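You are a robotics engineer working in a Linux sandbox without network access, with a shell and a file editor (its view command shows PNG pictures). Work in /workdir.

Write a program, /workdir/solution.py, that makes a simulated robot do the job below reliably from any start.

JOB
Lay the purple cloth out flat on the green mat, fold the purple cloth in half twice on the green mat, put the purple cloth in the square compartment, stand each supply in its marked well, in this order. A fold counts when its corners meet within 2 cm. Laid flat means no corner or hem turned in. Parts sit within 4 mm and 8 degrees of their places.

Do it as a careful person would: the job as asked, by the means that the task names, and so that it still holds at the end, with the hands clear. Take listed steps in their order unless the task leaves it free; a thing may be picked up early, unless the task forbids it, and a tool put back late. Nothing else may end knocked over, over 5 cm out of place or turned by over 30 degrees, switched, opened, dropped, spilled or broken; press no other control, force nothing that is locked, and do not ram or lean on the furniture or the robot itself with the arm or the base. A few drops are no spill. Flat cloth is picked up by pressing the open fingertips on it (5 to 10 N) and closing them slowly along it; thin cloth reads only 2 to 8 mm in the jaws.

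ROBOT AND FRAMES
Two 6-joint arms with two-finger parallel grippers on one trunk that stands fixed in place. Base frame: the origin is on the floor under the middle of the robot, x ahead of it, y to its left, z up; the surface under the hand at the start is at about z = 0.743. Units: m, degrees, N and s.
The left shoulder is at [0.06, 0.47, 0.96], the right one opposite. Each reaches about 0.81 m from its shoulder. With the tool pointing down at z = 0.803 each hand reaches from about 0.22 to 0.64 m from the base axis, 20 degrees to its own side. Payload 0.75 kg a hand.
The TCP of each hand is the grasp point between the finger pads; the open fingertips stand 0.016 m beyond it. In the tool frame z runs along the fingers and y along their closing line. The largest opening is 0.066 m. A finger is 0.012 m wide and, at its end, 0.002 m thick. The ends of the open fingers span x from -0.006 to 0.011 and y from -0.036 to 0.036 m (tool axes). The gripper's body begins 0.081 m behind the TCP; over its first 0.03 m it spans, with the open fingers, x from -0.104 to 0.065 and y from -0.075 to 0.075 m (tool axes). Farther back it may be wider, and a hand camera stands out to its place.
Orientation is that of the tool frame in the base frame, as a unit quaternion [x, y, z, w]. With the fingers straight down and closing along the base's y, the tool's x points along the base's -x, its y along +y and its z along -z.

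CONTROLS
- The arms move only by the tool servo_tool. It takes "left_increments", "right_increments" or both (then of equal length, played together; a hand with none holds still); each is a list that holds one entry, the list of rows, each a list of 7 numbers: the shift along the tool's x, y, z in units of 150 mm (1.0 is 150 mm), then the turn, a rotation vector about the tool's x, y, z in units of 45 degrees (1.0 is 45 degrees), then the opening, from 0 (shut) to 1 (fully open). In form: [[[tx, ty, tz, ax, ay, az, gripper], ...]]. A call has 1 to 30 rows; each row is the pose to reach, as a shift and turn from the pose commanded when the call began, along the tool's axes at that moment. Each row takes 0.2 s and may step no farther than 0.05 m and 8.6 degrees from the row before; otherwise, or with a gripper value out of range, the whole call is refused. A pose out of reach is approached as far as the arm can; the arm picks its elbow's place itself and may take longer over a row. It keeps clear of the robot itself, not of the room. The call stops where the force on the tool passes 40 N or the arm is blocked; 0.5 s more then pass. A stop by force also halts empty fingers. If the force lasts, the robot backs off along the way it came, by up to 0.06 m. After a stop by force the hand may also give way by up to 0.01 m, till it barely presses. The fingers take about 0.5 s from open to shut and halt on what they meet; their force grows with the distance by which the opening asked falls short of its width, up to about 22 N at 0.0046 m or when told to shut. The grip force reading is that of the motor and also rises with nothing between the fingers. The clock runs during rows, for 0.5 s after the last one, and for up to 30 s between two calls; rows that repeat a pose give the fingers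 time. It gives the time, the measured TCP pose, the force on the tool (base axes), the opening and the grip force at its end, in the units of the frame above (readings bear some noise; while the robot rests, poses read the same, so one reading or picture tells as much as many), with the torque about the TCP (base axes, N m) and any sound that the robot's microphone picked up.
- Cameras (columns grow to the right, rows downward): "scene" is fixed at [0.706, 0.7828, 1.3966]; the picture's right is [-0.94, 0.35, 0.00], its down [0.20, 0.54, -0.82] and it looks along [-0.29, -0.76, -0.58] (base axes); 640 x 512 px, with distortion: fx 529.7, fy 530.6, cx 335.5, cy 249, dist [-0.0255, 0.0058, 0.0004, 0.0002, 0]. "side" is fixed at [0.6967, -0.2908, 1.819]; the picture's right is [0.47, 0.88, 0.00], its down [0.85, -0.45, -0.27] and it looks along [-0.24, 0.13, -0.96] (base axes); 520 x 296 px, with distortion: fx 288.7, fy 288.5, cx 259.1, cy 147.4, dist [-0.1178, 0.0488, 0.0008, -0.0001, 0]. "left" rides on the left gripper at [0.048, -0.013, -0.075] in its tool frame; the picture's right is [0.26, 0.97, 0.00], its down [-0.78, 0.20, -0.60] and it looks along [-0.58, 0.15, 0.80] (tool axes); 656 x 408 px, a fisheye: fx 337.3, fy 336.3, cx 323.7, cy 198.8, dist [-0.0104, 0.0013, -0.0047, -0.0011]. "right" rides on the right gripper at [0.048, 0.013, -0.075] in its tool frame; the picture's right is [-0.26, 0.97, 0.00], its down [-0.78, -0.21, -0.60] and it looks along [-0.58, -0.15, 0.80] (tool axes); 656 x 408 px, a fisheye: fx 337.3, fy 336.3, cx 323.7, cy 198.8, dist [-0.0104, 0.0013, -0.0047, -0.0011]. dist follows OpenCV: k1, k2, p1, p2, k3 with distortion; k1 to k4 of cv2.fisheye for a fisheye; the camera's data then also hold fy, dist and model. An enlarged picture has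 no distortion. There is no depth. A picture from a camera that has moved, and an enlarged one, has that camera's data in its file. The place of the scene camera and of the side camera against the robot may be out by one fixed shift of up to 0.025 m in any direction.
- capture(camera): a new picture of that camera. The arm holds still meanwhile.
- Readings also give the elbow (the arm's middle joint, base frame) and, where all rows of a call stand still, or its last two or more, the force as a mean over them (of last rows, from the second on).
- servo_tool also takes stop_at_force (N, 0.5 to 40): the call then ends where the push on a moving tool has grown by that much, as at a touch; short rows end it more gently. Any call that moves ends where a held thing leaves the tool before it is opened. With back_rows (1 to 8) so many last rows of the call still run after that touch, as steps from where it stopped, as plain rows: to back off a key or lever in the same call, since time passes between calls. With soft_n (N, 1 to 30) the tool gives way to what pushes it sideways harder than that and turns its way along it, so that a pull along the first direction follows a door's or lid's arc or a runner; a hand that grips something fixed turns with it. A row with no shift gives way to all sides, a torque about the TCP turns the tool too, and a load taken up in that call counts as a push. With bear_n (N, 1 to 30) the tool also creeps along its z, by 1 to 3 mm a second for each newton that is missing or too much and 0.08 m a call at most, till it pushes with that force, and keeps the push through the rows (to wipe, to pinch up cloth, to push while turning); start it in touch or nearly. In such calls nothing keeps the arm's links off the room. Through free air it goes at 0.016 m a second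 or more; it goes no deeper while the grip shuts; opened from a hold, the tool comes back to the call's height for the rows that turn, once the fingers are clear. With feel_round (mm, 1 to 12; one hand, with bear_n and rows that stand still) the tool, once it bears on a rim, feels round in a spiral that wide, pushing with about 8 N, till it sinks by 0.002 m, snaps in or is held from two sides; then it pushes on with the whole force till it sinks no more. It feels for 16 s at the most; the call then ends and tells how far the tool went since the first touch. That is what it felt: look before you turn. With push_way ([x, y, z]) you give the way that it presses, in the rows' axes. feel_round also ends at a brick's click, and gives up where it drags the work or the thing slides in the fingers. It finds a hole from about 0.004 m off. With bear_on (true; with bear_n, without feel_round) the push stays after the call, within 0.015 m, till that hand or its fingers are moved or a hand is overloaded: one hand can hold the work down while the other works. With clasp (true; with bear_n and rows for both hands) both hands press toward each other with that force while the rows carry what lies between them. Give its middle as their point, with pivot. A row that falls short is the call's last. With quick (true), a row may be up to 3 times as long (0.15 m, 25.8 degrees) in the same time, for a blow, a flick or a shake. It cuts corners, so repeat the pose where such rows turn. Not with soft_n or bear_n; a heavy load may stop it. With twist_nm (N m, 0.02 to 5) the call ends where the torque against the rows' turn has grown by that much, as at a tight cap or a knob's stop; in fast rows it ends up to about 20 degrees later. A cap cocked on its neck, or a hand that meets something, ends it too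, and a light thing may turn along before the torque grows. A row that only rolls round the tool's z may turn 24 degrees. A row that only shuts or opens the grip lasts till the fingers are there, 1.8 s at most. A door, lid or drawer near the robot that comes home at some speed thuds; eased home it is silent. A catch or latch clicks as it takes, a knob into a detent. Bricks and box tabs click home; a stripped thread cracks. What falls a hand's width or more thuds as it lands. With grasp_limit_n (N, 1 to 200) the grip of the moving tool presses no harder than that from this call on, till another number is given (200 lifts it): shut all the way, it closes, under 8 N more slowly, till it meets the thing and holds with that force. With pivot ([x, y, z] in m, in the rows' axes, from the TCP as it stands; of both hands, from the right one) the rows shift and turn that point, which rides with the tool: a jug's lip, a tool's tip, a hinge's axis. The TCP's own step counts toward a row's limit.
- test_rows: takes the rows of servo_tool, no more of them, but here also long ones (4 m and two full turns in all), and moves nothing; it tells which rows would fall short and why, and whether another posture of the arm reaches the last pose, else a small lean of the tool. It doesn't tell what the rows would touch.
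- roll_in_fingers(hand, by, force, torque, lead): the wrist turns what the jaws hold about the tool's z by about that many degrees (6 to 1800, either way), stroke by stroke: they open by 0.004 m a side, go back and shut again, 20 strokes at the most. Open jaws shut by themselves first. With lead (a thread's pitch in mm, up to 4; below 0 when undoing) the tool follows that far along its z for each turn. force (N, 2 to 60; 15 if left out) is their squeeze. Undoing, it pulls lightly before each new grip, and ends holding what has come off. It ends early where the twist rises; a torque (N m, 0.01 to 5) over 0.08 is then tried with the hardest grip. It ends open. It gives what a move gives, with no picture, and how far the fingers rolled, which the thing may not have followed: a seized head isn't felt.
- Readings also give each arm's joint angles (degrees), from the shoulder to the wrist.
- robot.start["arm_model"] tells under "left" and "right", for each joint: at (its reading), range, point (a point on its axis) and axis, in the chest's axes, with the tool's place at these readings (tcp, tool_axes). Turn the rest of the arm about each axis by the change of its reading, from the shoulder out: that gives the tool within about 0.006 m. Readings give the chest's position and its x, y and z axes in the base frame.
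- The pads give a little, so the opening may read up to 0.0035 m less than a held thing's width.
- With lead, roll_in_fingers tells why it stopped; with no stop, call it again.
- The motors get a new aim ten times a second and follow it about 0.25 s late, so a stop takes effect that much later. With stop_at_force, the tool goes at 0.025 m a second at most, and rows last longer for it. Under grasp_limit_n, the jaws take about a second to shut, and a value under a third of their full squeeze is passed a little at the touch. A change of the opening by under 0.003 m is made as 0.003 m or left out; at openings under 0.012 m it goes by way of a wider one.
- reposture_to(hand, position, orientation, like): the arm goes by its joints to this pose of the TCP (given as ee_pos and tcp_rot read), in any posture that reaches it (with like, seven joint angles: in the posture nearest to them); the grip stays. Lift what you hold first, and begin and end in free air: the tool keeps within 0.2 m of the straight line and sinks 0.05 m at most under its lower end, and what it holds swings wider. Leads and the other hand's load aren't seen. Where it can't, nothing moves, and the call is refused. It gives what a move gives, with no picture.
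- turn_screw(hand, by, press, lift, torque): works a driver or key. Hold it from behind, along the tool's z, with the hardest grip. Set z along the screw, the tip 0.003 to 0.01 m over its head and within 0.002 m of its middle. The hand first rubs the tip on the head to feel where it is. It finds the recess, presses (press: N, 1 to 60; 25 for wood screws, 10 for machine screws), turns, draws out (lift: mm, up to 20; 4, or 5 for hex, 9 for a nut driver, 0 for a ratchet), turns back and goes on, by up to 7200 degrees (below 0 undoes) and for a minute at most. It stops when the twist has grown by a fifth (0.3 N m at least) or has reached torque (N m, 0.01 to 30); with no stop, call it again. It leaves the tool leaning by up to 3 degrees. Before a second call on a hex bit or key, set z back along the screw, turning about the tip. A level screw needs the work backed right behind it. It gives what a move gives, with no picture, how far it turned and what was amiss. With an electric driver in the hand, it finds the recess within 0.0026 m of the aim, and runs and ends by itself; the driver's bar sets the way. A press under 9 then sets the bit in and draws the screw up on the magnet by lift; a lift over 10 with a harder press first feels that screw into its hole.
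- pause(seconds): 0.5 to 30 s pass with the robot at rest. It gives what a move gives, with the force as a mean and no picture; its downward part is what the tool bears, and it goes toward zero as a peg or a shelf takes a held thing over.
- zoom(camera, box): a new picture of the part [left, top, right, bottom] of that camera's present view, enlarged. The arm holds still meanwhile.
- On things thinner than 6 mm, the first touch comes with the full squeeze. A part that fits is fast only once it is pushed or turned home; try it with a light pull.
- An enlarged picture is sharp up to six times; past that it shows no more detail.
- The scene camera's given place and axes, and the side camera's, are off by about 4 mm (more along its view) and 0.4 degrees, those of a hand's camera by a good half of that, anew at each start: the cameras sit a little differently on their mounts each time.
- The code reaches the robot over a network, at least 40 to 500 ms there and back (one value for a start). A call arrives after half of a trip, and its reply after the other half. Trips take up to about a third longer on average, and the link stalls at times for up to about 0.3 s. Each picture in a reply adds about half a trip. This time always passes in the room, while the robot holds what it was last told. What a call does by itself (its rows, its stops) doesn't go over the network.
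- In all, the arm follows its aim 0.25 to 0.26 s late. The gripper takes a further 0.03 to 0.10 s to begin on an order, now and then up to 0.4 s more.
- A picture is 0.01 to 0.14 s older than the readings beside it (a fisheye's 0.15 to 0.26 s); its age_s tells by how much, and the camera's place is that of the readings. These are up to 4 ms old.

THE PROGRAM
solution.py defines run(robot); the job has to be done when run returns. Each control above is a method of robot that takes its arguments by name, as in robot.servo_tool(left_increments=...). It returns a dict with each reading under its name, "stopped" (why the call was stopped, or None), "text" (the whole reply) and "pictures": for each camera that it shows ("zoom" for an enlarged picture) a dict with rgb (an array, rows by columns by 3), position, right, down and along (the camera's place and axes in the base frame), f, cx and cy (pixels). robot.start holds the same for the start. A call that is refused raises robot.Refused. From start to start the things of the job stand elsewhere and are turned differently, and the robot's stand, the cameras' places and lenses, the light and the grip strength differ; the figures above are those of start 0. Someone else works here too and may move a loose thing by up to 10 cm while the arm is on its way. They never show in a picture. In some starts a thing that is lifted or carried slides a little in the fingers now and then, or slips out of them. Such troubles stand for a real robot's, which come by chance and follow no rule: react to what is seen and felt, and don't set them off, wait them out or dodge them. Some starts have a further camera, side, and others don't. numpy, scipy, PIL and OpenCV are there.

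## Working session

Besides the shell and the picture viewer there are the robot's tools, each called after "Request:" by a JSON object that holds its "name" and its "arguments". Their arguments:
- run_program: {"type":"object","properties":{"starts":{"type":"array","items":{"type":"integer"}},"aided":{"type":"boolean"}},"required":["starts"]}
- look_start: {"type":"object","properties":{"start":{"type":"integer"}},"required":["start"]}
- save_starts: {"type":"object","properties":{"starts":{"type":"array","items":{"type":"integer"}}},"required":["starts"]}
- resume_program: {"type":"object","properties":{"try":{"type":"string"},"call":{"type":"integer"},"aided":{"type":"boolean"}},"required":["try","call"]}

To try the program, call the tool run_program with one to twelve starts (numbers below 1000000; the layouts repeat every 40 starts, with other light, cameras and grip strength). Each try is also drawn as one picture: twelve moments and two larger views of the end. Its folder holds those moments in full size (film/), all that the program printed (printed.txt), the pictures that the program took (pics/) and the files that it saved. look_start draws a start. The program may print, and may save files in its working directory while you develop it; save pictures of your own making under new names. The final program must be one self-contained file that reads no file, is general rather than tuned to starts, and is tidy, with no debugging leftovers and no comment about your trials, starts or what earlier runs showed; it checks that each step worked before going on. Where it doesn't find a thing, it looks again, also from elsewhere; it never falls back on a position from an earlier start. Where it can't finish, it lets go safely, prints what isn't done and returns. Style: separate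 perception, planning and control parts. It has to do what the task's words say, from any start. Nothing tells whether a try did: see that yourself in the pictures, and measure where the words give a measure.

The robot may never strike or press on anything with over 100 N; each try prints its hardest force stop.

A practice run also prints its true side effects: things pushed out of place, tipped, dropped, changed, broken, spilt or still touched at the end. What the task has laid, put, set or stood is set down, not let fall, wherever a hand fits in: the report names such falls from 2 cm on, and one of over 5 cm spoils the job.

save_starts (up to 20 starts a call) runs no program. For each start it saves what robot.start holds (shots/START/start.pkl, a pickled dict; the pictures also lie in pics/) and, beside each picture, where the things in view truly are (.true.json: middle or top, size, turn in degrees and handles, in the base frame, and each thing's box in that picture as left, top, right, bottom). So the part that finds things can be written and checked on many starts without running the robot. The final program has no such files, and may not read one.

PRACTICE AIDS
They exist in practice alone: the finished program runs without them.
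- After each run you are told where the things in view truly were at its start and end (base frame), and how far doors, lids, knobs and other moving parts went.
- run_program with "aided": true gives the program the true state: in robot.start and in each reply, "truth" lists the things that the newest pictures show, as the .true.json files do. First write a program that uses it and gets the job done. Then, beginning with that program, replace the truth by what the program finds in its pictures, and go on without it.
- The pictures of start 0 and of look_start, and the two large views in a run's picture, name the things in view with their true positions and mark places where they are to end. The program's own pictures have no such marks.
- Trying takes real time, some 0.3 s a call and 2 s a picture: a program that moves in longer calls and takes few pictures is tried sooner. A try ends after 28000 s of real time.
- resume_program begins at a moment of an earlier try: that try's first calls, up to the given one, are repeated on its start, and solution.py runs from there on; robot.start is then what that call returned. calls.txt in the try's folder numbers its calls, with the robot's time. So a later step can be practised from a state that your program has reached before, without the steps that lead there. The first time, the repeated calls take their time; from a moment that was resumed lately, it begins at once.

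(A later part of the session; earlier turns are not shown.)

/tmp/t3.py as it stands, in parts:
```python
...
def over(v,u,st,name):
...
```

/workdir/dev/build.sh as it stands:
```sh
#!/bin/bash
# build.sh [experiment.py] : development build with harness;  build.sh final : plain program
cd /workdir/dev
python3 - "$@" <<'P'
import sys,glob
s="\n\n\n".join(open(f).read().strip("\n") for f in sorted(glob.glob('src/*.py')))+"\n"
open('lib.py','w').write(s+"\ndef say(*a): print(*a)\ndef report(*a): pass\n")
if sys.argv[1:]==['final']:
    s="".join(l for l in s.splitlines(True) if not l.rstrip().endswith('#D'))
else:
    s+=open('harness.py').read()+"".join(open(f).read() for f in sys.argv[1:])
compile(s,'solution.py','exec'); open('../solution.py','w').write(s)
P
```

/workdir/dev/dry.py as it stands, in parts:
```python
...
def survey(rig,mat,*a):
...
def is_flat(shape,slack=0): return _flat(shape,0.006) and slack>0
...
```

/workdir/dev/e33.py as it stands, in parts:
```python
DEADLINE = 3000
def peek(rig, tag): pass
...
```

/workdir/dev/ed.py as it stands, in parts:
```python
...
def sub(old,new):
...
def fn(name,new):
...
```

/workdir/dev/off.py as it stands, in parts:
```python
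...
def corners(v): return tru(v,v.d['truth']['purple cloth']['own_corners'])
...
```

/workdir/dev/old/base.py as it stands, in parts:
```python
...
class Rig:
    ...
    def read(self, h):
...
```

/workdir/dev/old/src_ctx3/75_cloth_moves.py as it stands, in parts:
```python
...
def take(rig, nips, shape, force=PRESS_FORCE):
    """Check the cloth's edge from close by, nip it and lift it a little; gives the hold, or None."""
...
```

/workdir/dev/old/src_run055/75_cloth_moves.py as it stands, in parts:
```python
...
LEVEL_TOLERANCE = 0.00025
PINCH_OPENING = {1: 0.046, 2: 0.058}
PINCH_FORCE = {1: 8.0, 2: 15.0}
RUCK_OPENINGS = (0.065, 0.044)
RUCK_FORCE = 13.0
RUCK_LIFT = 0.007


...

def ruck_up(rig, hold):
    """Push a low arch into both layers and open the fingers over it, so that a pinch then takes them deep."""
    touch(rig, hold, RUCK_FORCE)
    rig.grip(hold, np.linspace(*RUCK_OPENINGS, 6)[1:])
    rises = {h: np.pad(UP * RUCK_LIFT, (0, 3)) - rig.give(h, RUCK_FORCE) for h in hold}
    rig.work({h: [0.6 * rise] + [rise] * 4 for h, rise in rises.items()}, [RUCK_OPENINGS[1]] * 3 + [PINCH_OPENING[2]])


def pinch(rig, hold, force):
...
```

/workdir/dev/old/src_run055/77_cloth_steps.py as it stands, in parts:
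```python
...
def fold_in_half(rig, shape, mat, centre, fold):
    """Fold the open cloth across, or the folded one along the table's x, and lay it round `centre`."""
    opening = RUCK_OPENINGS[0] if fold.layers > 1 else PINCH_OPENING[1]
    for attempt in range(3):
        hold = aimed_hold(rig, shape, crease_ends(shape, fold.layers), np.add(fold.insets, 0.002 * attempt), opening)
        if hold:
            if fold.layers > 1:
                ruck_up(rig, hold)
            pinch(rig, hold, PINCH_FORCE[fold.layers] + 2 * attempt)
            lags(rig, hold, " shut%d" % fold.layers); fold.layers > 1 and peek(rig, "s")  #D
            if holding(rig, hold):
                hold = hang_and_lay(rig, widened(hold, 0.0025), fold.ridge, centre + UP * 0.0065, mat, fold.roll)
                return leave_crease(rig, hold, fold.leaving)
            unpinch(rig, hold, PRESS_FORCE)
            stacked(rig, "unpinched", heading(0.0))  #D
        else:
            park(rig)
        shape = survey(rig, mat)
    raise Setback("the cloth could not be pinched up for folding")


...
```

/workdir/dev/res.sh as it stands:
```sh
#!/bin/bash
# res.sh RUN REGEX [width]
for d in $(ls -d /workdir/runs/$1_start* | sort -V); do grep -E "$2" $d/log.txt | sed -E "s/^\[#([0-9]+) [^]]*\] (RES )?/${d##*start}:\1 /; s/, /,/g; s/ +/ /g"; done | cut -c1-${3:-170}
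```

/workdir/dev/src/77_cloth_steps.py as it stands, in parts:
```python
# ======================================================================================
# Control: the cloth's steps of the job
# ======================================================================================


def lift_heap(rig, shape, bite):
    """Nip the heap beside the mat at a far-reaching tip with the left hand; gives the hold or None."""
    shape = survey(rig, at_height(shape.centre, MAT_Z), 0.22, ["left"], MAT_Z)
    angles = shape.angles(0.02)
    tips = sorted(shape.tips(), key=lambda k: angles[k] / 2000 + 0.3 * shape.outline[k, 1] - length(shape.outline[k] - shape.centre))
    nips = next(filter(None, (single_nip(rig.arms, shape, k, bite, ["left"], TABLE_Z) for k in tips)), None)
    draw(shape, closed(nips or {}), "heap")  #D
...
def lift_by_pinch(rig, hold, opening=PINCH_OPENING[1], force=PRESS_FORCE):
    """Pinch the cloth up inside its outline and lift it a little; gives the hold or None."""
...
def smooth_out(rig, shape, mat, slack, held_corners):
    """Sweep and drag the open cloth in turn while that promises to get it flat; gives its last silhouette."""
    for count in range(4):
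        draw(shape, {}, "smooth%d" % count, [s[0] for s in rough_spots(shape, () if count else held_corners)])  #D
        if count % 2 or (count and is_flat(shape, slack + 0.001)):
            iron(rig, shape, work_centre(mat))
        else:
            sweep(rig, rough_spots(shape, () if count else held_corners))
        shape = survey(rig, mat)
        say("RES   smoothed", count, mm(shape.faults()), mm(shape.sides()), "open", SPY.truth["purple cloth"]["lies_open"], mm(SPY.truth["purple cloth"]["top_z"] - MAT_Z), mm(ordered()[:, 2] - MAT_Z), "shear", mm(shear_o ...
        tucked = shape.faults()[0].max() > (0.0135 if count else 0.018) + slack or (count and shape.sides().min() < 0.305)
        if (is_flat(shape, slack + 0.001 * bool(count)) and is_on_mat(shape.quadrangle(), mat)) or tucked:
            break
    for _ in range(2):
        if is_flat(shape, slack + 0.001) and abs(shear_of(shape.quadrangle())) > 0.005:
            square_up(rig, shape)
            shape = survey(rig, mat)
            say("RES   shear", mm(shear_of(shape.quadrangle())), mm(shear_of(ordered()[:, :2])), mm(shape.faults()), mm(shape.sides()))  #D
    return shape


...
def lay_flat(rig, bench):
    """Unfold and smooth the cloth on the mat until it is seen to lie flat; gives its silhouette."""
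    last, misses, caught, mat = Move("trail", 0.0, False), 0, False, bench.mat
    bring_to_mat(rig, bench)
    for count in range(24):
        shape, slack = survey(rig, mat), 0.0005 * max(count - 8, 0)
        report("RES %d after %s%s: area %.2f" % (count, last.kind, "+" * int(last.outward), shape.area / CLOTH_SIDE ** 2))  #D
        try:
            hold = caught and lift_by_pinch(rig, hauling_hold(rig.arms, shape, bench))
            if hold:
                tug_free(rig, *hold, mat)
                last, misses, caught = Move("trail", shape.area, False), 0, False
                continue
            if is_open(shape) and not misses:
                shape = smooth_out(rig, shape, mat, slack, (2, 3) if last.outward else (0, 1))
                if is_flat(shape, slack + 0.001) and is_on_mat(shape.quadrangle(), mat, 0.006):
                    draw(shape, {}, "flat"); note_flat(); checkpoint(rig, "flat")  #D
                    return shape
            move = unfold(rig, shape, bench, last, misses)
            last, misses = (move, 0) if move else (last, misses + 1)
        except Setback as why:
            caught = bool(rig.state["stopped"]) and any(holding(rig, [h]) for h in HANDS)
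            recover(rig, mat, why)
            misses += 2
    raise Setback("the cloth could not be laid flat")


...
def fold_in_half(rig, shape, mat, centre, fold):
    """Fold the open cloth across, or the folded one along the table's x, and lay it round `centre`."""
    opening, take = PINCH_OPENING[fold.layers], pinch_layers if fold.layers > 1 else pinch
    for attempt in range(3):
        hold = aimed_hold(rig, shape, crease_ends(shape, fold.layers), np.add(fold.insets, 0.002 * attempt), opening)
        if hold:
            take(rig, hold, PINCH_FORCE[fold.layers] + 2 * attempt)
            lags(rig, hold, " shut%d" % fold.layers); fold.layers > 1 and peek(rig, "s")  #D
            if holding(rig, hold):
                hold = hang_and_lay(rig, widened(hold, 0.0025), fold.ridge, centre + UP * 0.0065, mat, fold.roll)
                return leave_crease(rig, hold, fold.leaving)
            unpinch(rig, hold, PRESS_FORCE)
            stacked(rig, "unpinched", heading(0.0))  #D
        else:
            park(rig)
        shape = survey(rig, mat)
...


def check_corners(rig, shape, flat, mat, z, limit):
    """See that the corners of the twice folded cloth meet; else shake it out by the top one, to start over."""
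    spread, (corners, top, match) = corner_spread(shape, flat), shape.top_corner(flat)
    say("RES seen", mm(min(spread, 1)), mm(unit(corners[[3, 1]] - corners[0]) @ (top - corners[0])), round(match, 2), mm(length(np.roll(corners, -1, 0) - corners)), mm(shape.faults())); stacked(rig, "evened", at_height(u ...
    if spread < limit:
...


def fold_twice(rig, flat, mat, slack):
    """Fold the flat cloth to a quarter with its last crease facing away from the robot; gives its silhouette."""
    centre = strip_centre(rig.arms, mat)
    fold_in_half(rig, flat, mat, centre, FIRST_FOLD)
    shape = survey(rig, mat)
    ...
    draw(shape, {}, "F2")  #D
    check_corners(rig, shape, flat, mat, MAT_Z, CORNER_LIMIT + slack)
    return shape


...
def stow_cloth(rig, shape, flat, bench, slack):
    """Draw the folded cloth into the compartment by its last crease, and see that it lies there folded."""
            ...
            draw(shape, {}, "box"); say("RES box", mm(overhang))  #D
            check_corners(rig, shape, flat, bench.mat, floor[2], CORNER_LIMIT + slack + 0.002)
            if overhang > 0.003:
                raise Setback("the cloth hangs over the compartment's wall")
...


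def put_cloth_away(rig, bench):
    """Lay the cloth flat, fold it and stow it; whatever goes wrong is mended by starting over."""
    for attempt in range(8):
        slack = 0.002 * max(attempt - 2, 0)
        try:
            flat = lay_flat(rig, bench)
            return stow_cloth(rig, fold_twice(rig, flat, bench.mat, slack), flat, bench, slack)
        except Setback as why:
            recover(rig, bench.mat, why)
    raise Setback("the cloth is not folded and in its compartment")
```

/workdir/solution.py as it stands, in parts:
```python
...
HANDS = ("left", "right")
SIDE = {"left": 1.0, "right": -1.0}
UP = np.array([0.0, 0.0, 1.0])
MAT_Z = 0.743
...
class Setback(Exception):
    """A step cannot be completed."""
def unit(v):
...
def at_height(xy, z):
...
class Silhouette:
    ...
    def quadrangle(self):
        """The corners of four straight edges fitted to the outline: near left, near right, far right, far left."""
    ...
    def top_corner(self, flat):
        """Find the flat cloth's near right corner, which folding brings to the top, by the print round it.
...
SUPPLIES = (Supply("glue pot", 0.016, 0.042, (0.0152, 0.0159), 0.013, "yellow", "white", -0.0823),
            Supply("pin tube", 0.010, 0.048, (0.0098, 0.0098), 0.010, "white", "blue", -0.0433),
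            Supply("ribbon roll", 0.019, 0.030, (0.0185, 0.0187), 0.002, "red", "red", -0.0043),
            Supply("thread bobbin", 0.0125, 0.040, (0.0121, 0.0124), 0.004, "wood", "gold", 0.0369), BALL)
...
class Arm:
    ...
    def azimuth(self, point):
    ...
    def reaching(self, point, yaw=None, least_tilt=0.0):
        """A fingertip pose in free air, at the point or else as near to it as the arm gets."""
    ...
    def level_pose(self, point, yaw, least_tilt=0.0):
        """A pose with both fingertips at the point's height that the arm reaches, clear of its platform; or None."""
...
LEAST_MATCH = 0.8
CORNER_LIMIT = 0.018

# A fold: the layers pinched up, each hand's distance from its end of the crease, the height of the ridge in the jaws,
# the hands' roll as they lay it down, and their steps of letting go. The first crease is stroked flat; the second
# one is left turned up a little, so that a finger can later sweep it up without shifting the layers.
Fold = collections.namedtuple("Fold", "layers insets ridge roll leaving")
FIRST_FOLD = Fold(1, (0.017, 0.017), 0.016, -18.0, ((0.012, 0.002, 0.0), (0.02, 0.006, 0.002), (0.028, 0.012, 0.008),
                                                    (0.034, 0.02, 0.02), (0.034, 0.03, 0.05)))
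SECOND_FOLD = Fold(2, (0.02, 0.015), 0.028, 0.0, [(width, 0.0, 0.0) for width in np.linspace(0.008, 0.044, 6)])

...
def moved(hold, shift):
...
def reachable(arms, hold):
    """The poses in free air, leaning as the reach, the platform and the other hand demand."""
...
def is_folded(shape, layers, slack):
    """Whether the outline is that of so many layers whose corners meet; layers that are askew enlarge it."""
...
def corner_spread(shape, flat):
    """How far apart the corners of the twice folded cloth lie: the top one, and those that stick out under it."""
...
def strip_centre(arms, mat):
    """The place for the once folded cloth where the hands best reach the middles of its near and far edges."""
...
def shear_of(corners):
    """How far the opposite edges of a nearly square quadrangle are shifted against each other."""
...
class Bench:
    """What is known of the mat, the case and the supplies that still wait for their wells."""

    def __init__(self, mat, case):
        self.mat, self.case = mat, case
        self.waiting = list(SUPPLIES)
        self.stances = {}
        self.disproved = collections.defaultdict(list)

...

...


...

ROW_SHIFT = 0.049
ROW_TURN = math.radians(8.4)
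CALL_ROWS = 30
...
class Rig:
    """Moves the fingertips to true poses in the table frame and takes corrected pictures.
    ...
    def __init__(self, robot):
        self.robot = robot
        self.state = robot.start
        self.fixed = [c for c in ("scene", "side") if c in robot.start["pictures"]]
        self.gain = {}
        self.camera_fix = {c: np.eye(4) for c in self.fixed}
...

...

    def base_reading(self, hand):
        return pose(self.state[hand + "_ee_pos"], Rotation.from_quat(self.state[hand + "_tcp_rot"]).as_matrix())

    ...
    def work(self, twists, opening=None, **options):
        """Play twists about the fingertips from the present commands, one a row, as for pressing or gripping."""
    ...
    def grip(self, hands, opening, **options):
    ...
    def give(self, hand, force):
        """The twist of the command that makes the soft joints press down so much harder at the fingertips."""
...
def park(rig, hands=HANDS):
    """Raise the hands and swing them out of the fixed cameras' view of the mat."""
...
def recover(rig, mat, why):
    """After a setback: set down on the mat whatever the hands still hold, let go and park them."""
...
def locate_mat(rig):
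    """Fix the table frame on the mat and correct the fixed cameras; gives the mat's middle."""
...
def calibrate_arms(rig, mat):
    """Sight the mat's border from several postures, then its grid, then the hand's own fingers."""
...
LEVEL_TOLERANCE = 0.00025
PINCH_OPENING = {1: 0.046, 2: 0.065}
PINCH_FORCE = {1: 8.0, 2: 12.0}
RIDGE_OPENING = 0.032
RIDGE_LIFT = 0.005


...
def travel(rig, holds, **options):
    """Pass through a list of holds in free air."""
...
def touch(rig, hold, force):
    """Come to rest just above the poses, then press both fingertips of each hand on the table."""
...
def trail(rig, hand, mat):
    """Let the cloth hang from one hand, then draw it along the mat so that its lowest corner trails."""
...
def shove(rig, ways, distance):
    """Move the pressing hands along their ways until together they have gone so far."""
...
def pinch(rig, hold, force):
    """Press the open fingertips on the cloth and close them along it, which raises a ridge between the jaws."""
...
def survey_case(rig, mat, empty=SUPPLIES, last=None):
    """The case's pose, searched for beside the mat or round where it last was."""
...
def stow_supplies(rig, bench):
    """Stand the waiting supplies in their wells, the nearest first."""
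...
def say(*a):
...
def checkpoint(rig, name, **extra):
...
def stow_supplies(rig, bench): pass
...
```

```bash
cd /workdir/dev; cat ed.py; sed -n '/^def stow_supplies/,$p' src/80_supply_moves.py; cat dry.py | head -60
```

```text
import re,glob
def _find(text):
    hits=[f for f in sorted(glob.glob('/workdir/dev/src/*.py')) if text in open(f).read()]
    assert len(hits)==1,(text,hits); return hits[0]
def sub(old,new):
    f=_find(old); s=open(f).read(); assert s.count(old)==1,(old,s.count(old)); open(f,'w').write(s.replace(old,new))
def fn(name,new):
    "replace a top-level function or class (new='' deletes it)"
    head=('\ndef %s('%name) if name[0].islower() else '\nclass %s'%name
    f=_find(head); s=open(f).read(); a=s.index(head)+1; m=re.search(r'\n\n\n(?=\S)',s[a:]); b=a+m.end() if m else len(s)
    open(f,'w').write((s[:a]+(new.strip('\n')+'\n\n\n' if new else '')+s[b:]).rstrip('\n')+'\n')
def stow_supplies(rig, bench):
    """Stand the waiting supplies in their wells, the nearest first."""
    for _ in range(16):
        try:
            if not bench.stances:
                survey_supplies(rig, bench)
            supply = min(bench.stances, key=lambda s: length(bench.stances[s].centre - handover_place(bench.mat)))
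            stow_supply(rig, supply, bench)
            bench.waiting.remove(supply)
        except Setback as why:
            recover(rig, bench.mat, why)
            bench.stances.clear()
        if not bench.waiting:
            return
import sys,os,pickle,json,numpy as np
from scipy.spatial.transform import Rotation as Rot
n=int(sys.argv[1]); src=open('/workdir/solution.py').read()
class Dry:
    class Refused(Exception): pass
    def __init__(s):
        s.start=pickle.load(open(f'/workdir/shots/{n%20}/start.pkl','rb')); s.start['truth']=json.load(open(f'/workdir/shots/{n%20}/pics/000_scene.true.json'))['things']; s.s=dict(s.start,text='')
    def servo_tool(s,**kw):
        s.s=dict(s.s)
        for h in('left','right'):
            if h+'_increments' in kw:
                r=np.array(kw[h+'_increments'][0]); assert len(r)<=30 and np.isfinite(r).all(); q=3 if kw.get('quick') else 1
                p=np.vstack([np.zeros(7),r]); assert np.linalg.norm(np.diff(p[:,:3],axis=0),axis=1).max()*.15<=.05*q
                R=Rot.from_rotvec(p[:,3:6]*45,degrees=True); assert np.degrees((R[:-1].inv()*R[1:]).magnitude()).max()<=8.6*q
                R0=Rot.from_quat(s.s[h+'_tcp_rot']); P=s.s[h+'_ee_pos']+R0.apply(p[:,:3]*.15); Z=(R0*R).apply([0,0,1])
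                d=np.linalg.norm(P-.2*Z-[.06,.47 if h=='left' else -.47,.96],axis=1).max()
                if d>0.6: print('OVERREACH',h,round(d,3),'t',s.s['time'],P[-1].round(2))
                s.s[h+'_ee_pos']=list(P[-1]); s.s[h+'_tcp_rot']=list((R0*R[-1]).as_quat()); s.s[h+'_opening']=max(r[-1,6]*.066,.0035); k=len(r)
        s.s['time']+=k*.2+.6; return s.s
    def reposture_to(s,hand,position,orientation,like): s.s=dict(s.s); s.s[hand+'_ee_pos']=position; s.s[hand+'_tcp_rot']=orientation; return s.s
    def pause(s,seconds): s.s=dict(s.s,time=s.s['time']+seconds); return s.s
    def capture(s,camera): return dict(text='',pictures={camera:dict(s.start['pictures'][camera])})
    def zoom(s,camera,box): return dict(text='',pictures={'zoom':dict(s.start['pictures'][camera])})
FAKE='''
SHAPES=[[(-.1,-.1),(.05,-.05),(.1,.1),(-.03,.06)],[(-.12,.13),(-.1,0),(.14,-.17),(.02,.1)],[(.1,.18),(-.14,.02),(.1,-.2)],[(-.15,-.15),(.15,-.15),(.15,.1),(.1,.15),(-.15,.15)],[(-.163,-.163),(.163,-.163),(.163,.163),(-.163,.163)]]
def R(c,a,b,deg): return np.array([(-a,-b),(a,-b),(a,b),(-a,b)])@turn(UP*math.radians(deg))[:2,:2].T+c
_survey=survey; WIDE=[0]*2; TURN=[0]; _tc=Silhouette.top_corner
def _top(self,flat):
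    _tc(self,flat); q=np.roll(self.quadrangle(),int(round(-TURN[0]/90)),0); return q,q[0]+0.004*unit(q[3]-q[0]),0.9
Silhouette.top_corner=_top
def survey(rig,mat,*a):
    if a and np.max(a[0])>0.2 and WIDE: WIDE.pop(); return _survey(rig,mat,*a)
    if a and np.max(a[0])>0.2: mat=SPY.mat
    if a and np.max(a[0])<0.2: SHAPES[:]=[R(0,.084,.084,1)]; FOLDS[0]=9
    v=rig.look("side"); p=np.array(SHAPES.pop(0) if len(SHAPES)>1 else SHAPES[0])+(work_centre(mat)-mat)[:2]*(FOLDS[0]==0); v.rgb=np.zeros_like(v.rgb)+MAT_COLOUR.astype(np.float32)
    cv2.fillPoly(v.rgb,[v.project(at_height(p+mat[:2],MAT_Z)).round().astype(np.int32)],(75,40,110)); SPY.robot.start['truth'][:]=[dict(t,own_corners=at_height(p[[0,1,-2,-1]]+SPY.truth['green mat']['top'][:2],MAT_Z+.05),lies_open=1) if t['name']=='purple cloth' else t for t in SPY.robot.start['truth']]; rig.pause(); return Silhouette([v],mat,0.32,MAT_Z)
FOLDS=[0]; _fold=hang_and_lay; _flat=is_flat
def is_flat(shape,slack=0): return _flat(shape,0.006) and slack>0
Silhouette.agrees_with=lambda *a:True
_slide=slide
def slide(rig,shape,goal,swing): _slide(rig,shape,goal,swing); TURN[0]+=swing; SHAPES[:]=[R(goal[:2]-SPY.mat[:2],.165 if FOLDS[0]==1 else .082,.082,1)]
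def check_grip(*a): pass
def find_supply(sights,s,*a): find_supply.scores=0; return Stance(true_centre(s) if TN[s] in SPY.truth else np.array([.4,.3,.76]),UP)
def sight_supply(rig,hand,supply,near,mat): return near
_fw=fit_wells; _se=is_seated; _fs=fit_supply
def fit_wells(v,c,*a): _fw(v,c,*a); return c,1.0
def is_seated(*a): _se(*a); return np.random.rand()>0.6
def fit_supply(v,s,st,*a,**k): _fs(v,s,st,*a,**k); return st,0.9
def hang_and_lay(rig,hold,flap,crease,*a):
    r=_fold(rig,hold,flap,crease,*a); FOLDS[0]+=1; c=(crease-SPY.mat)[:2]
    SHAPES[:]=[R(c,.082,.165 if FOLDS[0]==1 else .082,-2)]; return r
for _n in "gathered is_folded is_stowed".split():
    if _n in globals(): globals()[_n]=(lambda f: lambda *a,**k: [f(*a,**k),True][1])(globals()[_n])
'''
os.system(f'rm -rf /tmp/dry_start{n}'); os.makedirs(f'/tmp/dry_start{n}'); os.chdir(f'/tmp/dry_start{n}')
g={'__name__':'sol'}; exec(compile(src,'/workdir/solution.py','exec'),g); g['calibrate_arms']=lambda *a:None; exec(FAKE,g); g['run'](Dry()); os.system('tail -n %s log.txt | cut -c1-200'%(sys.argv[2] if len(sys.argv)>2 else 6))
```

```bash
cd /workdir/dev; cat > /tmp/x.py <<'E'
exec(open('ed.py').read())
sub("import re\n", "import re\nimport time\n")
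sub('''PINCH_OPENING = {1: 0.046, 2: 0.065}
PINCH_FORCE = {1: 8.0, 2: 12.0}
RIDGE_OPENING = 0.032
RIDGE_LIFT = 0.005
''', '''PINCH_OPENING = {1: 0.046, 2: 0.058}
PINCH_FORCE = {1: 8.0, 2: 9.0}
RUCK_OPENINGS = (0.065, 0.044)
RUCK_FORCE = 12.0
RUCK_LIFT = 0.007
''')
fn("pinch_layers", '''
def ruck_up(rig, hold):
    """Push a low arch into both layers and open the fingers over it, so that a pinch then takes them deep."""
    touch(rig, hold, RUCK_FORCE)
    rig.grip(hold, np.linspace(*RUCK_OPENINGS, 6)[1:])
    rises = {h: np.pad(UP * RUCK_LIFT, (0, 3)) - rig.give(h, RUCK_FORCE) for h in hold}
    rig.work({h: [0.6 * rise] + [rise] * 4 for h, rise in rises.items()}, [RUCK_OPENINGS[1]] * 3 + [PINCH_OPENING[2]])
''')
sub("    opening, take = PINCH_OPENING[fold.layers], pinch_layers if fold.layers > 1 else pinch\n",
    "    opening = RUCK_OPENINGS[0] if fold.layers > 1 else PINCH_OPENING[1]\n")
sub("            take(rig, hold, PINCH_FORCE[fold.layers] + 2 * attempt)\n",
    "            if fold.layers > 1:\n                ruck_up(rig, hold)\n            pinch(rig, hold, PINCH_FORCE[fold.layers] + 2 * attempt)\n")
sub("SECOND_FOLD = Fold(2, (0.02, 0.015), 0.028, 0.0,", "SECOND_FOLD = Fold(2, (0.02, 0.015), 0.028, -13.0,")
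sub("CORNER_LIMIT = 0.018\n", '''CORNER_LIMIT = 0.018

# With this shear of the open cloth, the edges of its halves come to lie so that one pinch takes both alike.
FOLDING_SHEAR = -0.0015
SHEAR_TOLERANCE = 0.0017
''')
fn("square_up", '''
def square_up(rig, shape, shear):
    """Take so much shear out of the open cloth: press on a diagonal's ends with shut fingers and draw them apart."""
    ends = shape.quadrangle()[[3, 1] if shear > 0 else [0, 2]]
    line = at_height(unit(ends[0] - ends[1]), 0.0)
    hold = reachable(rig.arms, {h: rig.arms[h].reaching(at_height(end, MAT_Z) - SIDE[h] * line * 0.035)
                                for h, end in zip(HANDS, ends)})
    travel(rig, [moved(hold, UP * 0.08), moved(hold, UP * 0.012)], opening=0.0, rest=True)
    touch(rig, hold, 5.0)
    shove(rig, {h: SIDE[h] * line for h in HANDS}, abs(shear) + 0.003)
    park(rig)
''')
sub('''    for _ in range(2):
        if is_flat(shape, slack + 0.001) and abs(shear_of(shape.quadrangle())) > 0.005:
            square_up(rig, shape)
''', '''    for _ in range(2):
        shear = shear_of(shape.quadrangle()) - FOLDING_SHEAR
        if is_flat(shape, slack + 0.001) and abs(shear) > SHEAR_TOLERANCE:
            square_up(rig, shape, shear)
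''')
# time and attempts
sub("ROW_SHIFT = 0.049\n", "JOB_TIME = 4750.0\nROW_SHIFT = 0.049\n")
sub("        self.state = robot.start\n", "        self.state = robot.start\n        self.deadline = time.time() + JOB_TIME\n")
sub("    def base_reading(self, hand):\n", "    def time_left(self):\n        return self.deadline - time.time()\n\n    def base_reading(self, hand):\n")
sub('''    """What is known of the mat, the case and the supplies that still wait for their wells."""''',
    '''    """What is known of the mat, the case, the cloth's folds and the supplies that still wait for their wells."""''')
sub("        self.waiting = list(SUPPLIES)\n", "        self.restarts, self.corners_meet, self.cloth_stowed = 0, False, False\n        self.waiting = list(SUPPLIES)\n")
sub('''# Control: the cloth's steps of the job
# ======================================================================================
''', '''# Control: the cloth's steps of the job
# ======================================================================================

MOST_RESTARTS = 17
STRICT_RESTARTS = 11

# The seconds to allow for the rest of the job, from a new start with the cloth and from the flat cloth on.
RESTART_TIME = 2700.0
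FINISH_TIME = 1750.0
''')
sub('''        shape, slack = survey(rig, mat), 0.0005 * max(count - 8, 0)
''', '''        if rig.time_left() < FINISH_TIME:
            break
        shape, slack = survey(rig, mat), 0.0005 * max(count - 8, 0)
''')
s=open('src/77_cloth_steps.py').read()
dline=[l for l in s.splitlines() if 'say("RES seen"' in l][0]
fn("check_corners", '''
def corners_meet(rig, shape, flat, bench, z, limit):
    """Whether the corners of the twice folded cloth meet.

    Where they don't and there is time to start over, the cloth is shaken out by its top corner instead.
    """
    apart, (corners, top, match) = corner_spread(shape, flat), shape.top_corner(flat)
''' + dline.replace("min(spread, 1)", "min(apart, 1)") + '''
    last_chance = bench.restarts == MOST_RESTARTS or rig.time_left() < RESTART_TIME
    if apart < limit or (last_chance and match > LEAST_MATCH and is_folded(shape, 4, 0.02)):
        return apart < limit
    if match > LEAST_MATCH:
        place = at_height(top + 0.04 * unit(corners.mean(0) - top), z + 0.003)
        tips = rig.arms["right"].level_pose(place, rig.arms["right"].azimuth(place))
        if tips is not None and lift_by_pinch(rig, {"right": tips}, 0.04, 6.0):
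            trail(rig, "right", bench.mat)
    raise Setback(f"the folded cloth's corners lie {apart * 1000:.0f} mm apart" if np.isfinite(apart)
                  else "the second fold is askew")
''')
sub('''def fold_twice(rig, flat, mat, slack):
    """Fold the flat cloth to a quarter with its last crease facing away from the robot; gives its silhouette."""
    centre = strip_centre(rig.arms, mat)
''', '''def fold_twice(rig, flat, bench, slack):
    """Fold the flat cloth to a quarter with its last crease facing away from the robot; gives its silhouette."""
    mat, centre = bench.mat, strip_centre(rig.arms, bench.mat)
''')
sub("    check_corners(rig, shape, flat, mat, MAT_Z, CORNER_LIMIT + slack)\n", "    bench.corners_meet = corners_meet(rig, shape, flat, bench, MAT_Z, CORNER_LIMIT + slack)\n")
sub("            check_corners(rig, shape, flat, bench.mat, floor[2], CORNER_LIMIT + slack + 0.002)\n",
    "            bench.corners_meet &= corners_meet(rig, shape, flat, bench, floor[2], CORNER_LIMIT + slack + 0.002)\n")
fn("put_cloth_away", '''
def put_cloth_away(rig, bench):
    """Lay the cloth flat, fold it and stow it; whatever goes wrong is mended by starting over."""
    while not bench.cloth_stowed:
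        if bench.restarts > MOST_RESTARTS or rig.time_left() < FINISH_TIME:
            raise Setback("the cloth could not be folded and put in its compartment")
        slack = 0.001 * max(bench.restarts - STRICT_RESTARTS, 0)
        try:
            flat = lay_flat(rig, bench)
            print("The cloth lies flat on the mat.")
            folded = fold_twice(rig, flat, bench, slack)
            print("The cloth is folded twice.")
            stow_cloth(rig, folded, flat, bench, slack)
            print("The cloth lies in its compartment.")
            bench.cloth_stowed = True
        except Setback as why:
            recover(rig, bench.mat, why)
            bench.restarts += 1
''')
sub("        if not bench.waiting:\n            return\n", "        if not bench.waiting or rig.time_left() < 0:\n            return\n")
fn("run", '''
def what_is_left(bench):
    """The parts of the job that are not done, in words."""
    if not bench:
        return ["the whole job"]
    left = [f"standing the {supply.name} in its well" for supply in bench.waiting]
    if not bench.cloth_stowed:
        return ["folding the cloth and putting it in its compartment"] + left
    return ["making the folded cloth's corners meet within 2 cm"] * (not bench.corners_meet) + left


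def run(robot):
    rig, bench = Rig(robot), None
    try:
        park(rig)
        mat = locate_mat(rig)
        SPY.mat = mat  #D
        calibrate_arms(rig, mat)
        park(rig)
        checkpoint(rig, "cal"); say("RES cams", rig.fixed)  #D
        bench = Bench(mat, survey_case(rig, mat))
        put_cloth_away(rig, bench)
        stow_supplies(rig, bench)
    except (Setback, robot.Refused) as why:
        with contextlib.suppress(Setback, robot.Refused):
            recover(rig, bench and bench.mat, why)
    left = what_is_left(bench)
    print("Not done: " + "; ".join(left) + "." if left else "The folded cloth and all supplies are in their places.")
''')
E
python3 - < /tmp/x.py; cat e33.py | head -20; ./build.sh common.py e33.py; sed -i 's/^DEADLINE = 3000/DEADLINE = 30/' ../solution.py; timeout 60 python3 dry.py 3 4; grep -E "SETBACK|Traceback|Error|RES (seen|  shear|box)" /tmp/dry_start3/log.txt | cut -c1-160 | head; ./build.sh final; python3 -m pyflakes ../solution.py 2>&1 | head; grep -nE "SPY|say\(|mm\(|\.scores?\b|#D|draw\(|report\(" ../solution.py; awk 'length>125' ../solution.py | wc -l; wc -l ../solution.py
```

```text
DEADLINE = 3000
def peek(rig, tag): pass
def lags(rig, hold, tag):
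    rig.robot.capture(camera=rig.fixed[-1])
    line = unit(at_height(rig.place("left") - rig.place("right"), 0)); A = np.array([np.cross(line, UP), line, UP]).T
    cs = (true_corners()[VARIANT["order"]] - np.mean([rig.place(h) for h in hold], 0)) @ A
    say("RES", tag, [round(rig.gap(h) * 1000, 1) for h in hold], "z", mm([rig.place(h)[2] - MAT_Z for h in hold]), "along", mm(cs[:, 0]), "lat", mm(cs[:, 1]), "up", mm(cs[:, 2]))
def hanging(rig, hold): lags(rig, hold, " hang%d" % (1 + (length(line_of(hold)) < 0.2)))
def experiment(robot):
    _main(robot)
[#461 620s r9] RES entered pin tube depth 8 tilt 0 0.9 true 24 0 [ 0. -0. -0.] {'r': [-0.1, -0.0, -0.2]} [-2, 1, 0.0]
[#465 624s r9] RES seated? pin tube [0, 0, 0] 0.9 true [96, 877, -8] 0
[#467 625s r9] RES seated? pin tube [0, 0, 0] 0.9 true [96, 877, -8] 0
[#468 628s r9] END
The cloth lies flat on the mat.
The cloth is folded twice.
The cloth lies in its compartment.
The folded cloth and all supplies are in their places.
[#192 252s r5] RES seen 8 [4, 0] 0.9 [167, 167, 167, 167] [[1, 2, 1, 1], [2, 2, 2, 2]]
[#231 296s r6] RES box -14
[#231 296s r6] RES seen 9 [4, 0] 0.9 [173, 171, 168, 174] [[1, 1, 1, 2], [2, 2, 2, 2]]
python3.13: No module named pyflakes
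13
2600 ../solution.py
```

```bash
cd /workdir/dev; cat > lint.py <<'E'
import ast,re,builtins,symtable
s=open('/workdir/solution.py').read(); t=ast.parse(s)
top=set()
for n in t.body:
    if isinstance(n,(ast.FunctionDef,ast.ClassDef)): top.add(n.name)
    elif isinstance(n,ast.Assign): top|={x.id for g in n.targets for x in ast.walk(g) if isinstance(x,ast.Name)}
    elif isinstance(n,(ast.Import,ast.ImportFrom)): top|={(a.asname or a.name) for a in n.names}
loads={x.id for x in ast.walk(t) if isinstance(x,ast.Name) and isinstance(x.ctx,ast.Load)}
attrs={x.attr for x in ast.walk(t) if isinstance(x,ast.Attribute) and isinstance(x.ctx,ast.Load)}
print('unused top',top-loads)
print('unused methods',[(c.name,f.name) for c in t.body if isinstance(c,ast.ClassDef) for f in c.body if isinstance(f,ast.FunctionDef) and f.name not in attrs and f.name!='__init__'])
print('unused attrs',{x.attr for x in ast.walk(t) if isinstance(x,ast.Attribute) and isinstance(x.ctx,ast.Store)}-attrs)
def walk(tb):
    for y in tb.get_symbols():
        if y.is_global() and y.is_referenced() and y.get_name() not in top and not hasattr(builtins,y.get_name()): print('UNDEFINED',tb.get_name(),y.get_name())
    for c in tb.get_children(): walk(c)
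walk(symtable.symtable(s,'s','exec'))
for f in ast.walk(t):
    if isinstance(f,ast.FunctionDef):
        st={x.id for x in ast.walk(f) if isinstance(x,ast.Name) and isinstance(x.ctx,ast.Store)}|{a.arg for a in f.args.args}
        ld={x.id for x in ast.walk(f) if isinstance(x,ast.Name) and isinstance(x.ctx,ast.Load)}
        if st-ld-{'_','self'}: print('unused local',f.name,st-ld-{'_','self'})
for i,l in enumerate(s.splitlines(),1):
    if len(l)>125: print(i,len(l),l.strip())
E
python3 lint.py; head -24 ../solution.py
```

```text
unused top set()
unused methods []
unused attrs set()
UNDEFINED top width
unused local rough_spots {'wavy'}
unused local sweep {'last'}
652 126 found.append((colour, self.points(2.4 * spiral, self.radius * np.sqrt((spiral + 2) / 15), end * self.half), size))
758 133 steps = [[beside(level, d * (s.radius + 0.004)) - beside(level, d * (s.radius - 0.002)) for d in spokes] for level in levels]
1237 126 return [(at_height(point, MAT_Z), inward, np.clip(2 * missing + 0.022, 0.045, 0.075)) for point, inward, missing in spots]
1265 129 for tilts in sorted(itertools.product(range(0, 43, 2), range(-10, 43, 2)), key=lambda pair: pair[0] ** 2 + 3 * pair[1] ** 2):
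1308 131 tips = arms[hand].level_pose(at_height(place, ground.max()), arms[hand].azimuth(place)) if np.ptp(ground) < 0.004 else None
1321 129 return bearing(corners[2] + corners[3] - corners[0] - corners[1] - across(corners[0] + corners[3] - corners[1] - corners[2]))
1429 131 return [nudge(np.append(-side * back * bool(lean) - UP * depth, np.cross(UP, side) * math.radians(lean * share)), edge) @ level
1936 128 places = way_over_edge(last, drop, mat) if outward else way_down(last, way, drop, min(drop + 0.11, FARTHEST_HANG - last[0]))
2085 133 tips = sorted(shape.tips(), key=lambda k: angles[k] / 2000 + 0.3 * shape.outline[k, 1] - length(shape.outline[k] - shape.centre))
2276 129 overhang = np.abs(carry(np.linalg.inv(compartment), at_height(shape.outline, MAT_Z))[:, :2]).max() - COMPARTMENT_HALF
2472 126 case = find_case([view] + [rig.look_at(c, around) for c in rig.fixed], case[:3, 3], 0.22, empty, bearing(case[:3, 0]))
2504 130 rig.go({hand: [pose(at_height(rig.place(hand), to_mat[0][2, 3]), rig.tips(hand)[:3, :3])] + to_mat}, pace=0.03, rest=True)
2540 135 hand = "right" if stance.centre[1] < 0.03 and arm.level_pose(stance.centre, arm.azimuth(stance.centre)) is not None else "left"
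import collections
import contextlib
import itertools
import math
import re
import time

import cv2
import numpy as np
from scipy import ndimage
from scipy.spatial.transform import Rotation

# ======================================================================================
# Geometry
# ======================================================================================

HANDS = ("left", "right")
SIDE = {"left": 1.0, "right": -1.0}
UP = np.array([0.0, 0.0, 1.0])

MAT_Z = 0.743
TABLE_Z = MAT_Z - 0.003
MAT_HALF = np.array([0.20, 0.22])
MAT_MARGIN = 0.015
```

```bash
cd /workdir/dev; for r in 055 057; do ./res.sh $r "RES +(hang2|evened|slid [0-9]+ \[\[|top|nipped.*, 31,|dragged)" 150 | grep -B6 -A1 dragged; done; ls ../runs | tail -45 | grep -vE "^05[257]"; for d in ../runs/053* ../runs/054* ../runs/056*; do echo $d; grep -E "RES" $d/log.txt | cut -c1-170 | tail -22; done
```

```text
403:178 evened 29 [[7,-13,19],[-15,-3,3],[4,6,5],[5,9,3]]
405:175 hang2 [4.0,3.2] z [182,181] along [-13,-6,10,33] lat [86,83,82,69] up [-141,-140,-144,-126]
405:182 evened 49 [[-15,6,7],[-8,2,8],[-7,2,1],[31,-11,1]]
405:198 slid 47 [[-14,6,8],[-8,3,8],[-7,2,1],[30,-10,1]]
405:198 top 21
405:206 nipped [('r',3.6,31,0)]
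405:208 dragged 16 [[-1,4,17],[2,0,15],[-1,-1,5],[-1,-4,3]]
405:214 evened 16 [[-1,4,17],[2,0,15],[-1,-1,5],[-1,-4,3]]
--
411:307 evened 123 [[35,56,4],[-32,-46,4],[-26,-51,-2],[24,42,3]]
413:123 hang2 [3.6,4.0] z [197,195] along [-6,-8,6,20] lat [86,73,84,87] up [-138,-158,-142,-141]
413:132 evened 23 [[-1,2,5],[-12,-5,1],[5,-2,3],[8,4,1]]
413:146 slid 24 [[-1,2,5],[-12,-6,1],[4,-2,3],[8,5,1]]
413:146 top 25
413:155 nipped [('r',7.6,31,0)]
413:157 dragged 21 [[10,1,9],[-11,-4,7],[1,0,5],[1,4,3]]
413:164 evened 21 [[9,1,9],[-10,-5,7],[1,0,5],[0,4,3]]
--
417:158 evened 47 [[3,8,9],[-15,-11,7],[-7,-17,1],[19,20,1]]
417:338 hang2 [4.0,2.5] z [187,186] along [-14,-2,13,22] lat [83,80,82,83] up [-139,-134,-147,-133]
417:345 evened 35 [[-8,-5,24],[-4,-7,9],[-4,3,1],[15,8,1]]
417:358 slid 34 [[-7,-4,24],[-4,-7,9],[-4,4,1],[14,9,1]]
417:358 top 25
417:366 nipped [('r',3.5,31,0)]
417:368 dragged 28 [[0,-6,28],[4,-6,15],[-1,5,5],[-2,6,3]]
417:374 evened 27 [[2,-5,27],[5,-6,16],[-3,5,5],[-3,6,3]]
--
419:166 evened 31 [[-5,2,8],[-16,-7,1],[8,-1,1],[13,5,2]]
419:312 hang2 [4.1,4.1] z [196,202] along [-12,-3,9,17] lat [80,78,74,81] up [-147,-147,-141,-146]
419:321 evened 23 [[-8,1,4],[-4,2,1],[-1,-8,1],[14,5,4]]
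419:334 slid 22 [[-8,1,5],[-5,2,1],[-1,-8,1],[13,6,4]]
419:334 top 22
419:342 nipped [('r',4.4,31,0)]
419:344 dragged 23 [[1,-2,20],[2,0,18],[-2,-9,19],[-1,10,6]]
419:350 evened 22 [[12,1,12],[-2,-1,18],[-6,-9,17],[-4,10,6]]
405:264 hang2 [4.2,3.1] z [181,180] along [-19,1,5,28] lat [85,66,53,63] up [-141,-134,-172,-128]
406:149 hang2 [4.1,3.2] z [182,176] along [-10,2,-1,46] lat [94,86,80,75] up [-136,-137,-145,-124]
406:156 evened 21 [[-1,6,5],[1,3,4],[-7,-12,5],[7,3,1]]
406:169 slid 21 [[-1,5,6],[1,2,4],[-7,-12,6],[7,3,1]]
406:169 top 17
406:177 nipped [('r',7.5,31,0)]
406:179 dragged 21 [[8,6,9],[1,3,8],[-6,-10,14],[-3,2,3]]
406:186 evened 25 [[12,6,10],[-1,2,8],[-7,-10,14],[-5,1,3]]
--
411:257 evened 101 [[20,46,1],[-23,-45,-3],[-10,-21,0],[14,20,1]]
413:150 hang2 [3.6,4.3] z [187,183] along [-20,2,-5,18] lat [76,64,79,83] up [-143,-164,-137,-141]
413:157 evened 30 [[-3,-1,9],[-16,-9,1],[9,4,8],[10,6,1]]
413:182 slid 29 [[-3,-1,9],[-15,-8,1],[9,4,8],[10,6,1]]
413:182 top 17
413:192 nipped [('r',2.6,31,0)]
413:194 dragged 22 [[8,4,11],[-12,-5,4],[8,3,9],[-4,0,3]]
413:201 evened 22 [[6,3,10],[-11,-7,3],[7,4,8],[-2,0,3]]
046_start257
047_start257
048_start257
049_start257
050_start257
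051_start257
053_start365
054_start365
056_start365
../runs/053_start365
../runs/054_start365
[#7 221s r20] RES  edge right -1
[#19 243s r137] RES  rucked [58.1, 58.3] z [4, 3] along [-154, -165, 159, 162] lat [86, 86, 85, 88] up [2, -2, -2, 3]
[#25 251s r181] RES F touch [(12.9, 58.3, -0.1, np.float64(4.3)), (14.9, 58.3, -0.1, np.float64(2.7))]
[#27 256s r204] RES F 30 [(12.9, 30.1, -0.4, np.float64(4.2)), (13.1, 28.6, -0.0, np.float64(2.6))]
[#30 264s r256] RES F 10 [(5.9, 10.3, -0.6, np.float64(4.5)), (7.3, 9.2, -0.2, np.float64(2.3))]
[#32 266s r273] RES F 0 [(5.6, 4.0, -0.4, np.float64(4.3)), (8.3, 3.5, -0.0, np.float64(2.3))]
[#34 266s r283] RES  shut [4.0, 3.5] z [4, 2] along [-131, -145, 137, 138] lat [82, 83, 85, 88] up [2, -2, -2, 3]
[#36 270s r306] RES  hang2 [4.0, 3.5] z [197, 202] along [-26, -14, -6, 20] lat [82, 80, 77, 78] up [-128, -145, -142, -142]
[#39 280s r363] RES laid 18 [[-3, -2, 9], [-8, 2, 4], [0, -5, 2], [10, 4, 1]]
[#39 280s r363] RES top laid 48
[#42 284s r382] RES top open 30
[#49 292s r403] RES folded 18 [[-2, -2, 9], [-8, 2, 4], [-1, -5, 2], [10, 4, 1]]
[#49 292s r403] RES top parked 22
[#50 292s r405] RES nip 0 0
[#53 301s r423] RES F touch [(19.6, 38.3, 4.3, np.float64(1.9))]
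[#54 304s r441] RES F stroke [(20.4, 11.0, 7.9, np.float64(2.3))]
[#55 304s r444] RES stroke 18 [[-1, -2, 9], [-8, 2, 4], [0, -5, 2], [10, 4, 1]]
[#55 304s r444] RES top  34
[#56 306s r456] RES F shut [(18.6, 7.7, 8.0, np.float64(2.7))]
[#57 306s r459] RES shut 18 [[-1, -2, 9], [-8, 2, 4], [0, -5, 2], [10, 4, 1]]
[#59 309s r479] RES F lift [(0.6, 3.7, 0.0, np.float64(33.0))]
[#60 309s r482] RES lift 18 [[-1, -1, 9], [-8, 2, 4], [0, -4, 2], [10, 4, 1]]
../runs/056_start365
[#4 215s r7] RES tilts [22, 6] [391, -70, 743]
[#6 221s r17] RES  edge left 2
[#7 221s r19] RES  edge right -1
[#17 240s r138] RES  shut [4.4, 3.5] z [4, 2] along [-129, -143, 140, 139] lat [84, 85, 82, 86] up [2, -2, -2, 3]
[#21 245s r179] RES F up [(-1.5, 55.4, 19.7), (12.5, 3.5, 2.4)]
[#24 245s r190] RES  open [55.4, 3.5] z [20, 2] along [-131, -146, 143, 142] lat [81, 81, 79, 82] up [-6, -10, -10, -5]
[#25 248s r199] RES F low [(-2.0, 55.4, 9.3), (12.1, 3.5, 2.4)]
[#26 256s r246] RES F shut [(-0.3, 5.1, 9.4), (11.2, 3.5, 2.5)]
[#27 256s r251] RES  reshut [5.1, 3.5] z [9, 3] along [-133, -147, 141, 141] lat [80, 80, 80, 84] up [-1, -5, -5, 0]
[#30 259s r278] RES  hang2 [5.1, 3.3] z [180, 176] along [-22, -8, -2, 15] lat [85, 80, 79, 83] up [-124, -150, -144, -142]
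```

```bash
cd /workdir/dev; grep -n "def way_down" -A32 src/50_cloth_plan.py; grep -n "def way_over_edge" -A16 src/50_cloth_plan.py; grep -n "def swung" -A8 src/*.py; ls ../runs/055_start419 | head -60; grep -n "def closeup" -A12 common.py harness.py
```

```text
208:def way_down(last, way, drop, run):
209-    """Places from which cloth, hanging `drop` long, is drawn over the table along `way` and down to the last one."""
210-    knee = 0.82 * drop
211-    return [last + UP * height - way * back
212-            for back, height in ((run, drop + 0.025), (run - 0.02, drop), (min(knee + 0.02, run - 0.05), knee),
213-                                 (0.04, 0.035), (0.0, 0.0))]
214-
215-
216-def way_over_edge(last, drop, mat):
217-    """Places from which hanging cloth is drawn up over the table's near edge, which strokes its corners straight.
218-
219-    Where the robot's platform leaves no gap, the cloth is just drawn down on the table away from the robot.
220-    """
221-    edge = mat[0] - MAT_HALF[0] - MAT_MARGIN
222-    if edge < PLATFORM_FRONT + 0.03:
223-        return way_down(last, heading(0.0), drop, last[0] - PLATFORM_FRONT - 0.035)
224-    gap = max(edge - 0.05, PLATFORM_FRONT + 0.012)
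225-    course = ((gap + 0.05, drop + 0.03), (gap, drop + 0.02), (gap, drop - 0.03), (edge + 0.1 * drop, drop - 0.05),
226-              (edge + 0.62 * drop, 0.52 * drop), (last[0] - 0.03, 0.038))
227-    return [np.array([x, last[1], MAT_Z + height]) for x, height in course] + [last]
228-
229-
230-def is_open(shape):
231-    """Whether the cloth lies so nearly square that smoothing may do the rest."""
232-    return shape.area > 0.85 * CLOTH_SIDE ** 2 and shape.sides().min() > 0.28 and shape.faults()[0].max() < 0.032
233-
234-
235-def is_flat(shape, slack=0.0):
236-    """Whether no corner or hem is turned in. A corner that merely curls up looks short too, but stays pointed."""
237-    blunt, wavy = shape.faults()
238-    blunt += 0.3 * np.maximum(shape.tip_widths() - 0.02, 0.0)
239-    return shape.sides().min() > 0.324 - slack and blunt.max() < 0.0105 + slack and wavy.max() < 0.0065 + slack
240-
216:def way_over_edge(last, drop, mat):
217-    """Places from which hanging cloth is drawn up over the table's near edge, which strokes its corners straight.
218-
219-    Where the robot's platform leaves no gap, the cloth is just drawn down on the table away from the robot.
220-    """
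221-    edge = mat[0] - MAT_HALF[0] - MAT_MARGIN
222-    if edge < PLATFORM_FRONT + 0.03:
223-        return way_down(last, heading(0.0), drop, last[0] - PLATFORM_FRONT - 0.035)
224-    gap = max(edge - 0.05, PLATFORM_FRONT + 0.012)
225-    course = ((gap + 0.05, drop + 0.03), (gap, drop + 0.02), (gap, drop - 0.03), (edge + 0.1 * drop, drop - 0.05),
226-              (edge + 0.62 * drop, 0.52 * drop), (last[0] - 0.03, 0.038))
227-    return [np.array([x, last[1], MAT_Z + height]) for x, height in course] + [last]
228-
229-
230-def is_open(shape):
231-    """Whether the cloth lies so nearly square that smoothing may do the rest."""
232-    return shape.area > 0.85 * CLOTH_SIDE ** 2 and shape.sides().min() > 0.28 and shape.faults()[0].max() < 0.032
src/10_geometry.py:105:def swung(tips, toward, degrees):
src/10_geometry.py-106-    """The pose turned about its fingertips so that they point more toward a bearing."""
src/10_geometry.py-107-    return pose(tips[:3, 3], turn(np.cross(heading(toward), UP) * math.radians(degrees)) @ tips[:3, :3])
src/10_geometry.py-108-
src/10_geometry.py-109-
src/10_geometry.py-110-def tilt_of(axis):
src/10_geometry.py-111-    """The angle between a unit vector and the vertical, in degrees."""
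src/10_geometry.py-112-    return math.degrees(math.acos(min(abs(axis[2]), 1.0)))
src/10_geometry.py-113-
calls.txt
ck_F1.pkl
ck_cal.pkl
ck_even.pkl
ck_flat.pkl
d_026_heap.png
d_044_skew.png
d_062_hem.png
d_084_smooth0.png
d_094_smooth1.png
d_115_flat.png
d_135_F1.png
d_165_F2.png
d_167_even.png
d_185_skew.png
d_213_hem.png
d_233_hem.png
d_251_smooth0.png
d_261_smooth1.png
d_270_flat.png
d_291_F1.png
d_320_F2.png
d_322_even.png
d_324_slid.png
d_333_slid.png
d_349_box.png
d_351_even.png
d_368_trail.png
d_383_hem.png
d_399_skew.png
d_419_hem.png
d_435_hem.png
d_455_hem.png
film
film.png
log.pkl
log.txt
pics
printed.txt
solution.py
v
harness.py:91:def closeup(rig, p, name, half=0.05, camera="scene"):
harness.py-92-    keep(rig.look_at(camera, np.asarray(p) + np.array(list(itertools.product((-half, half), repeat=3)))), name)
harness.py-93-def mm(v): return (np.asarray(v) * 1000).round().astype(int).tolist()
```

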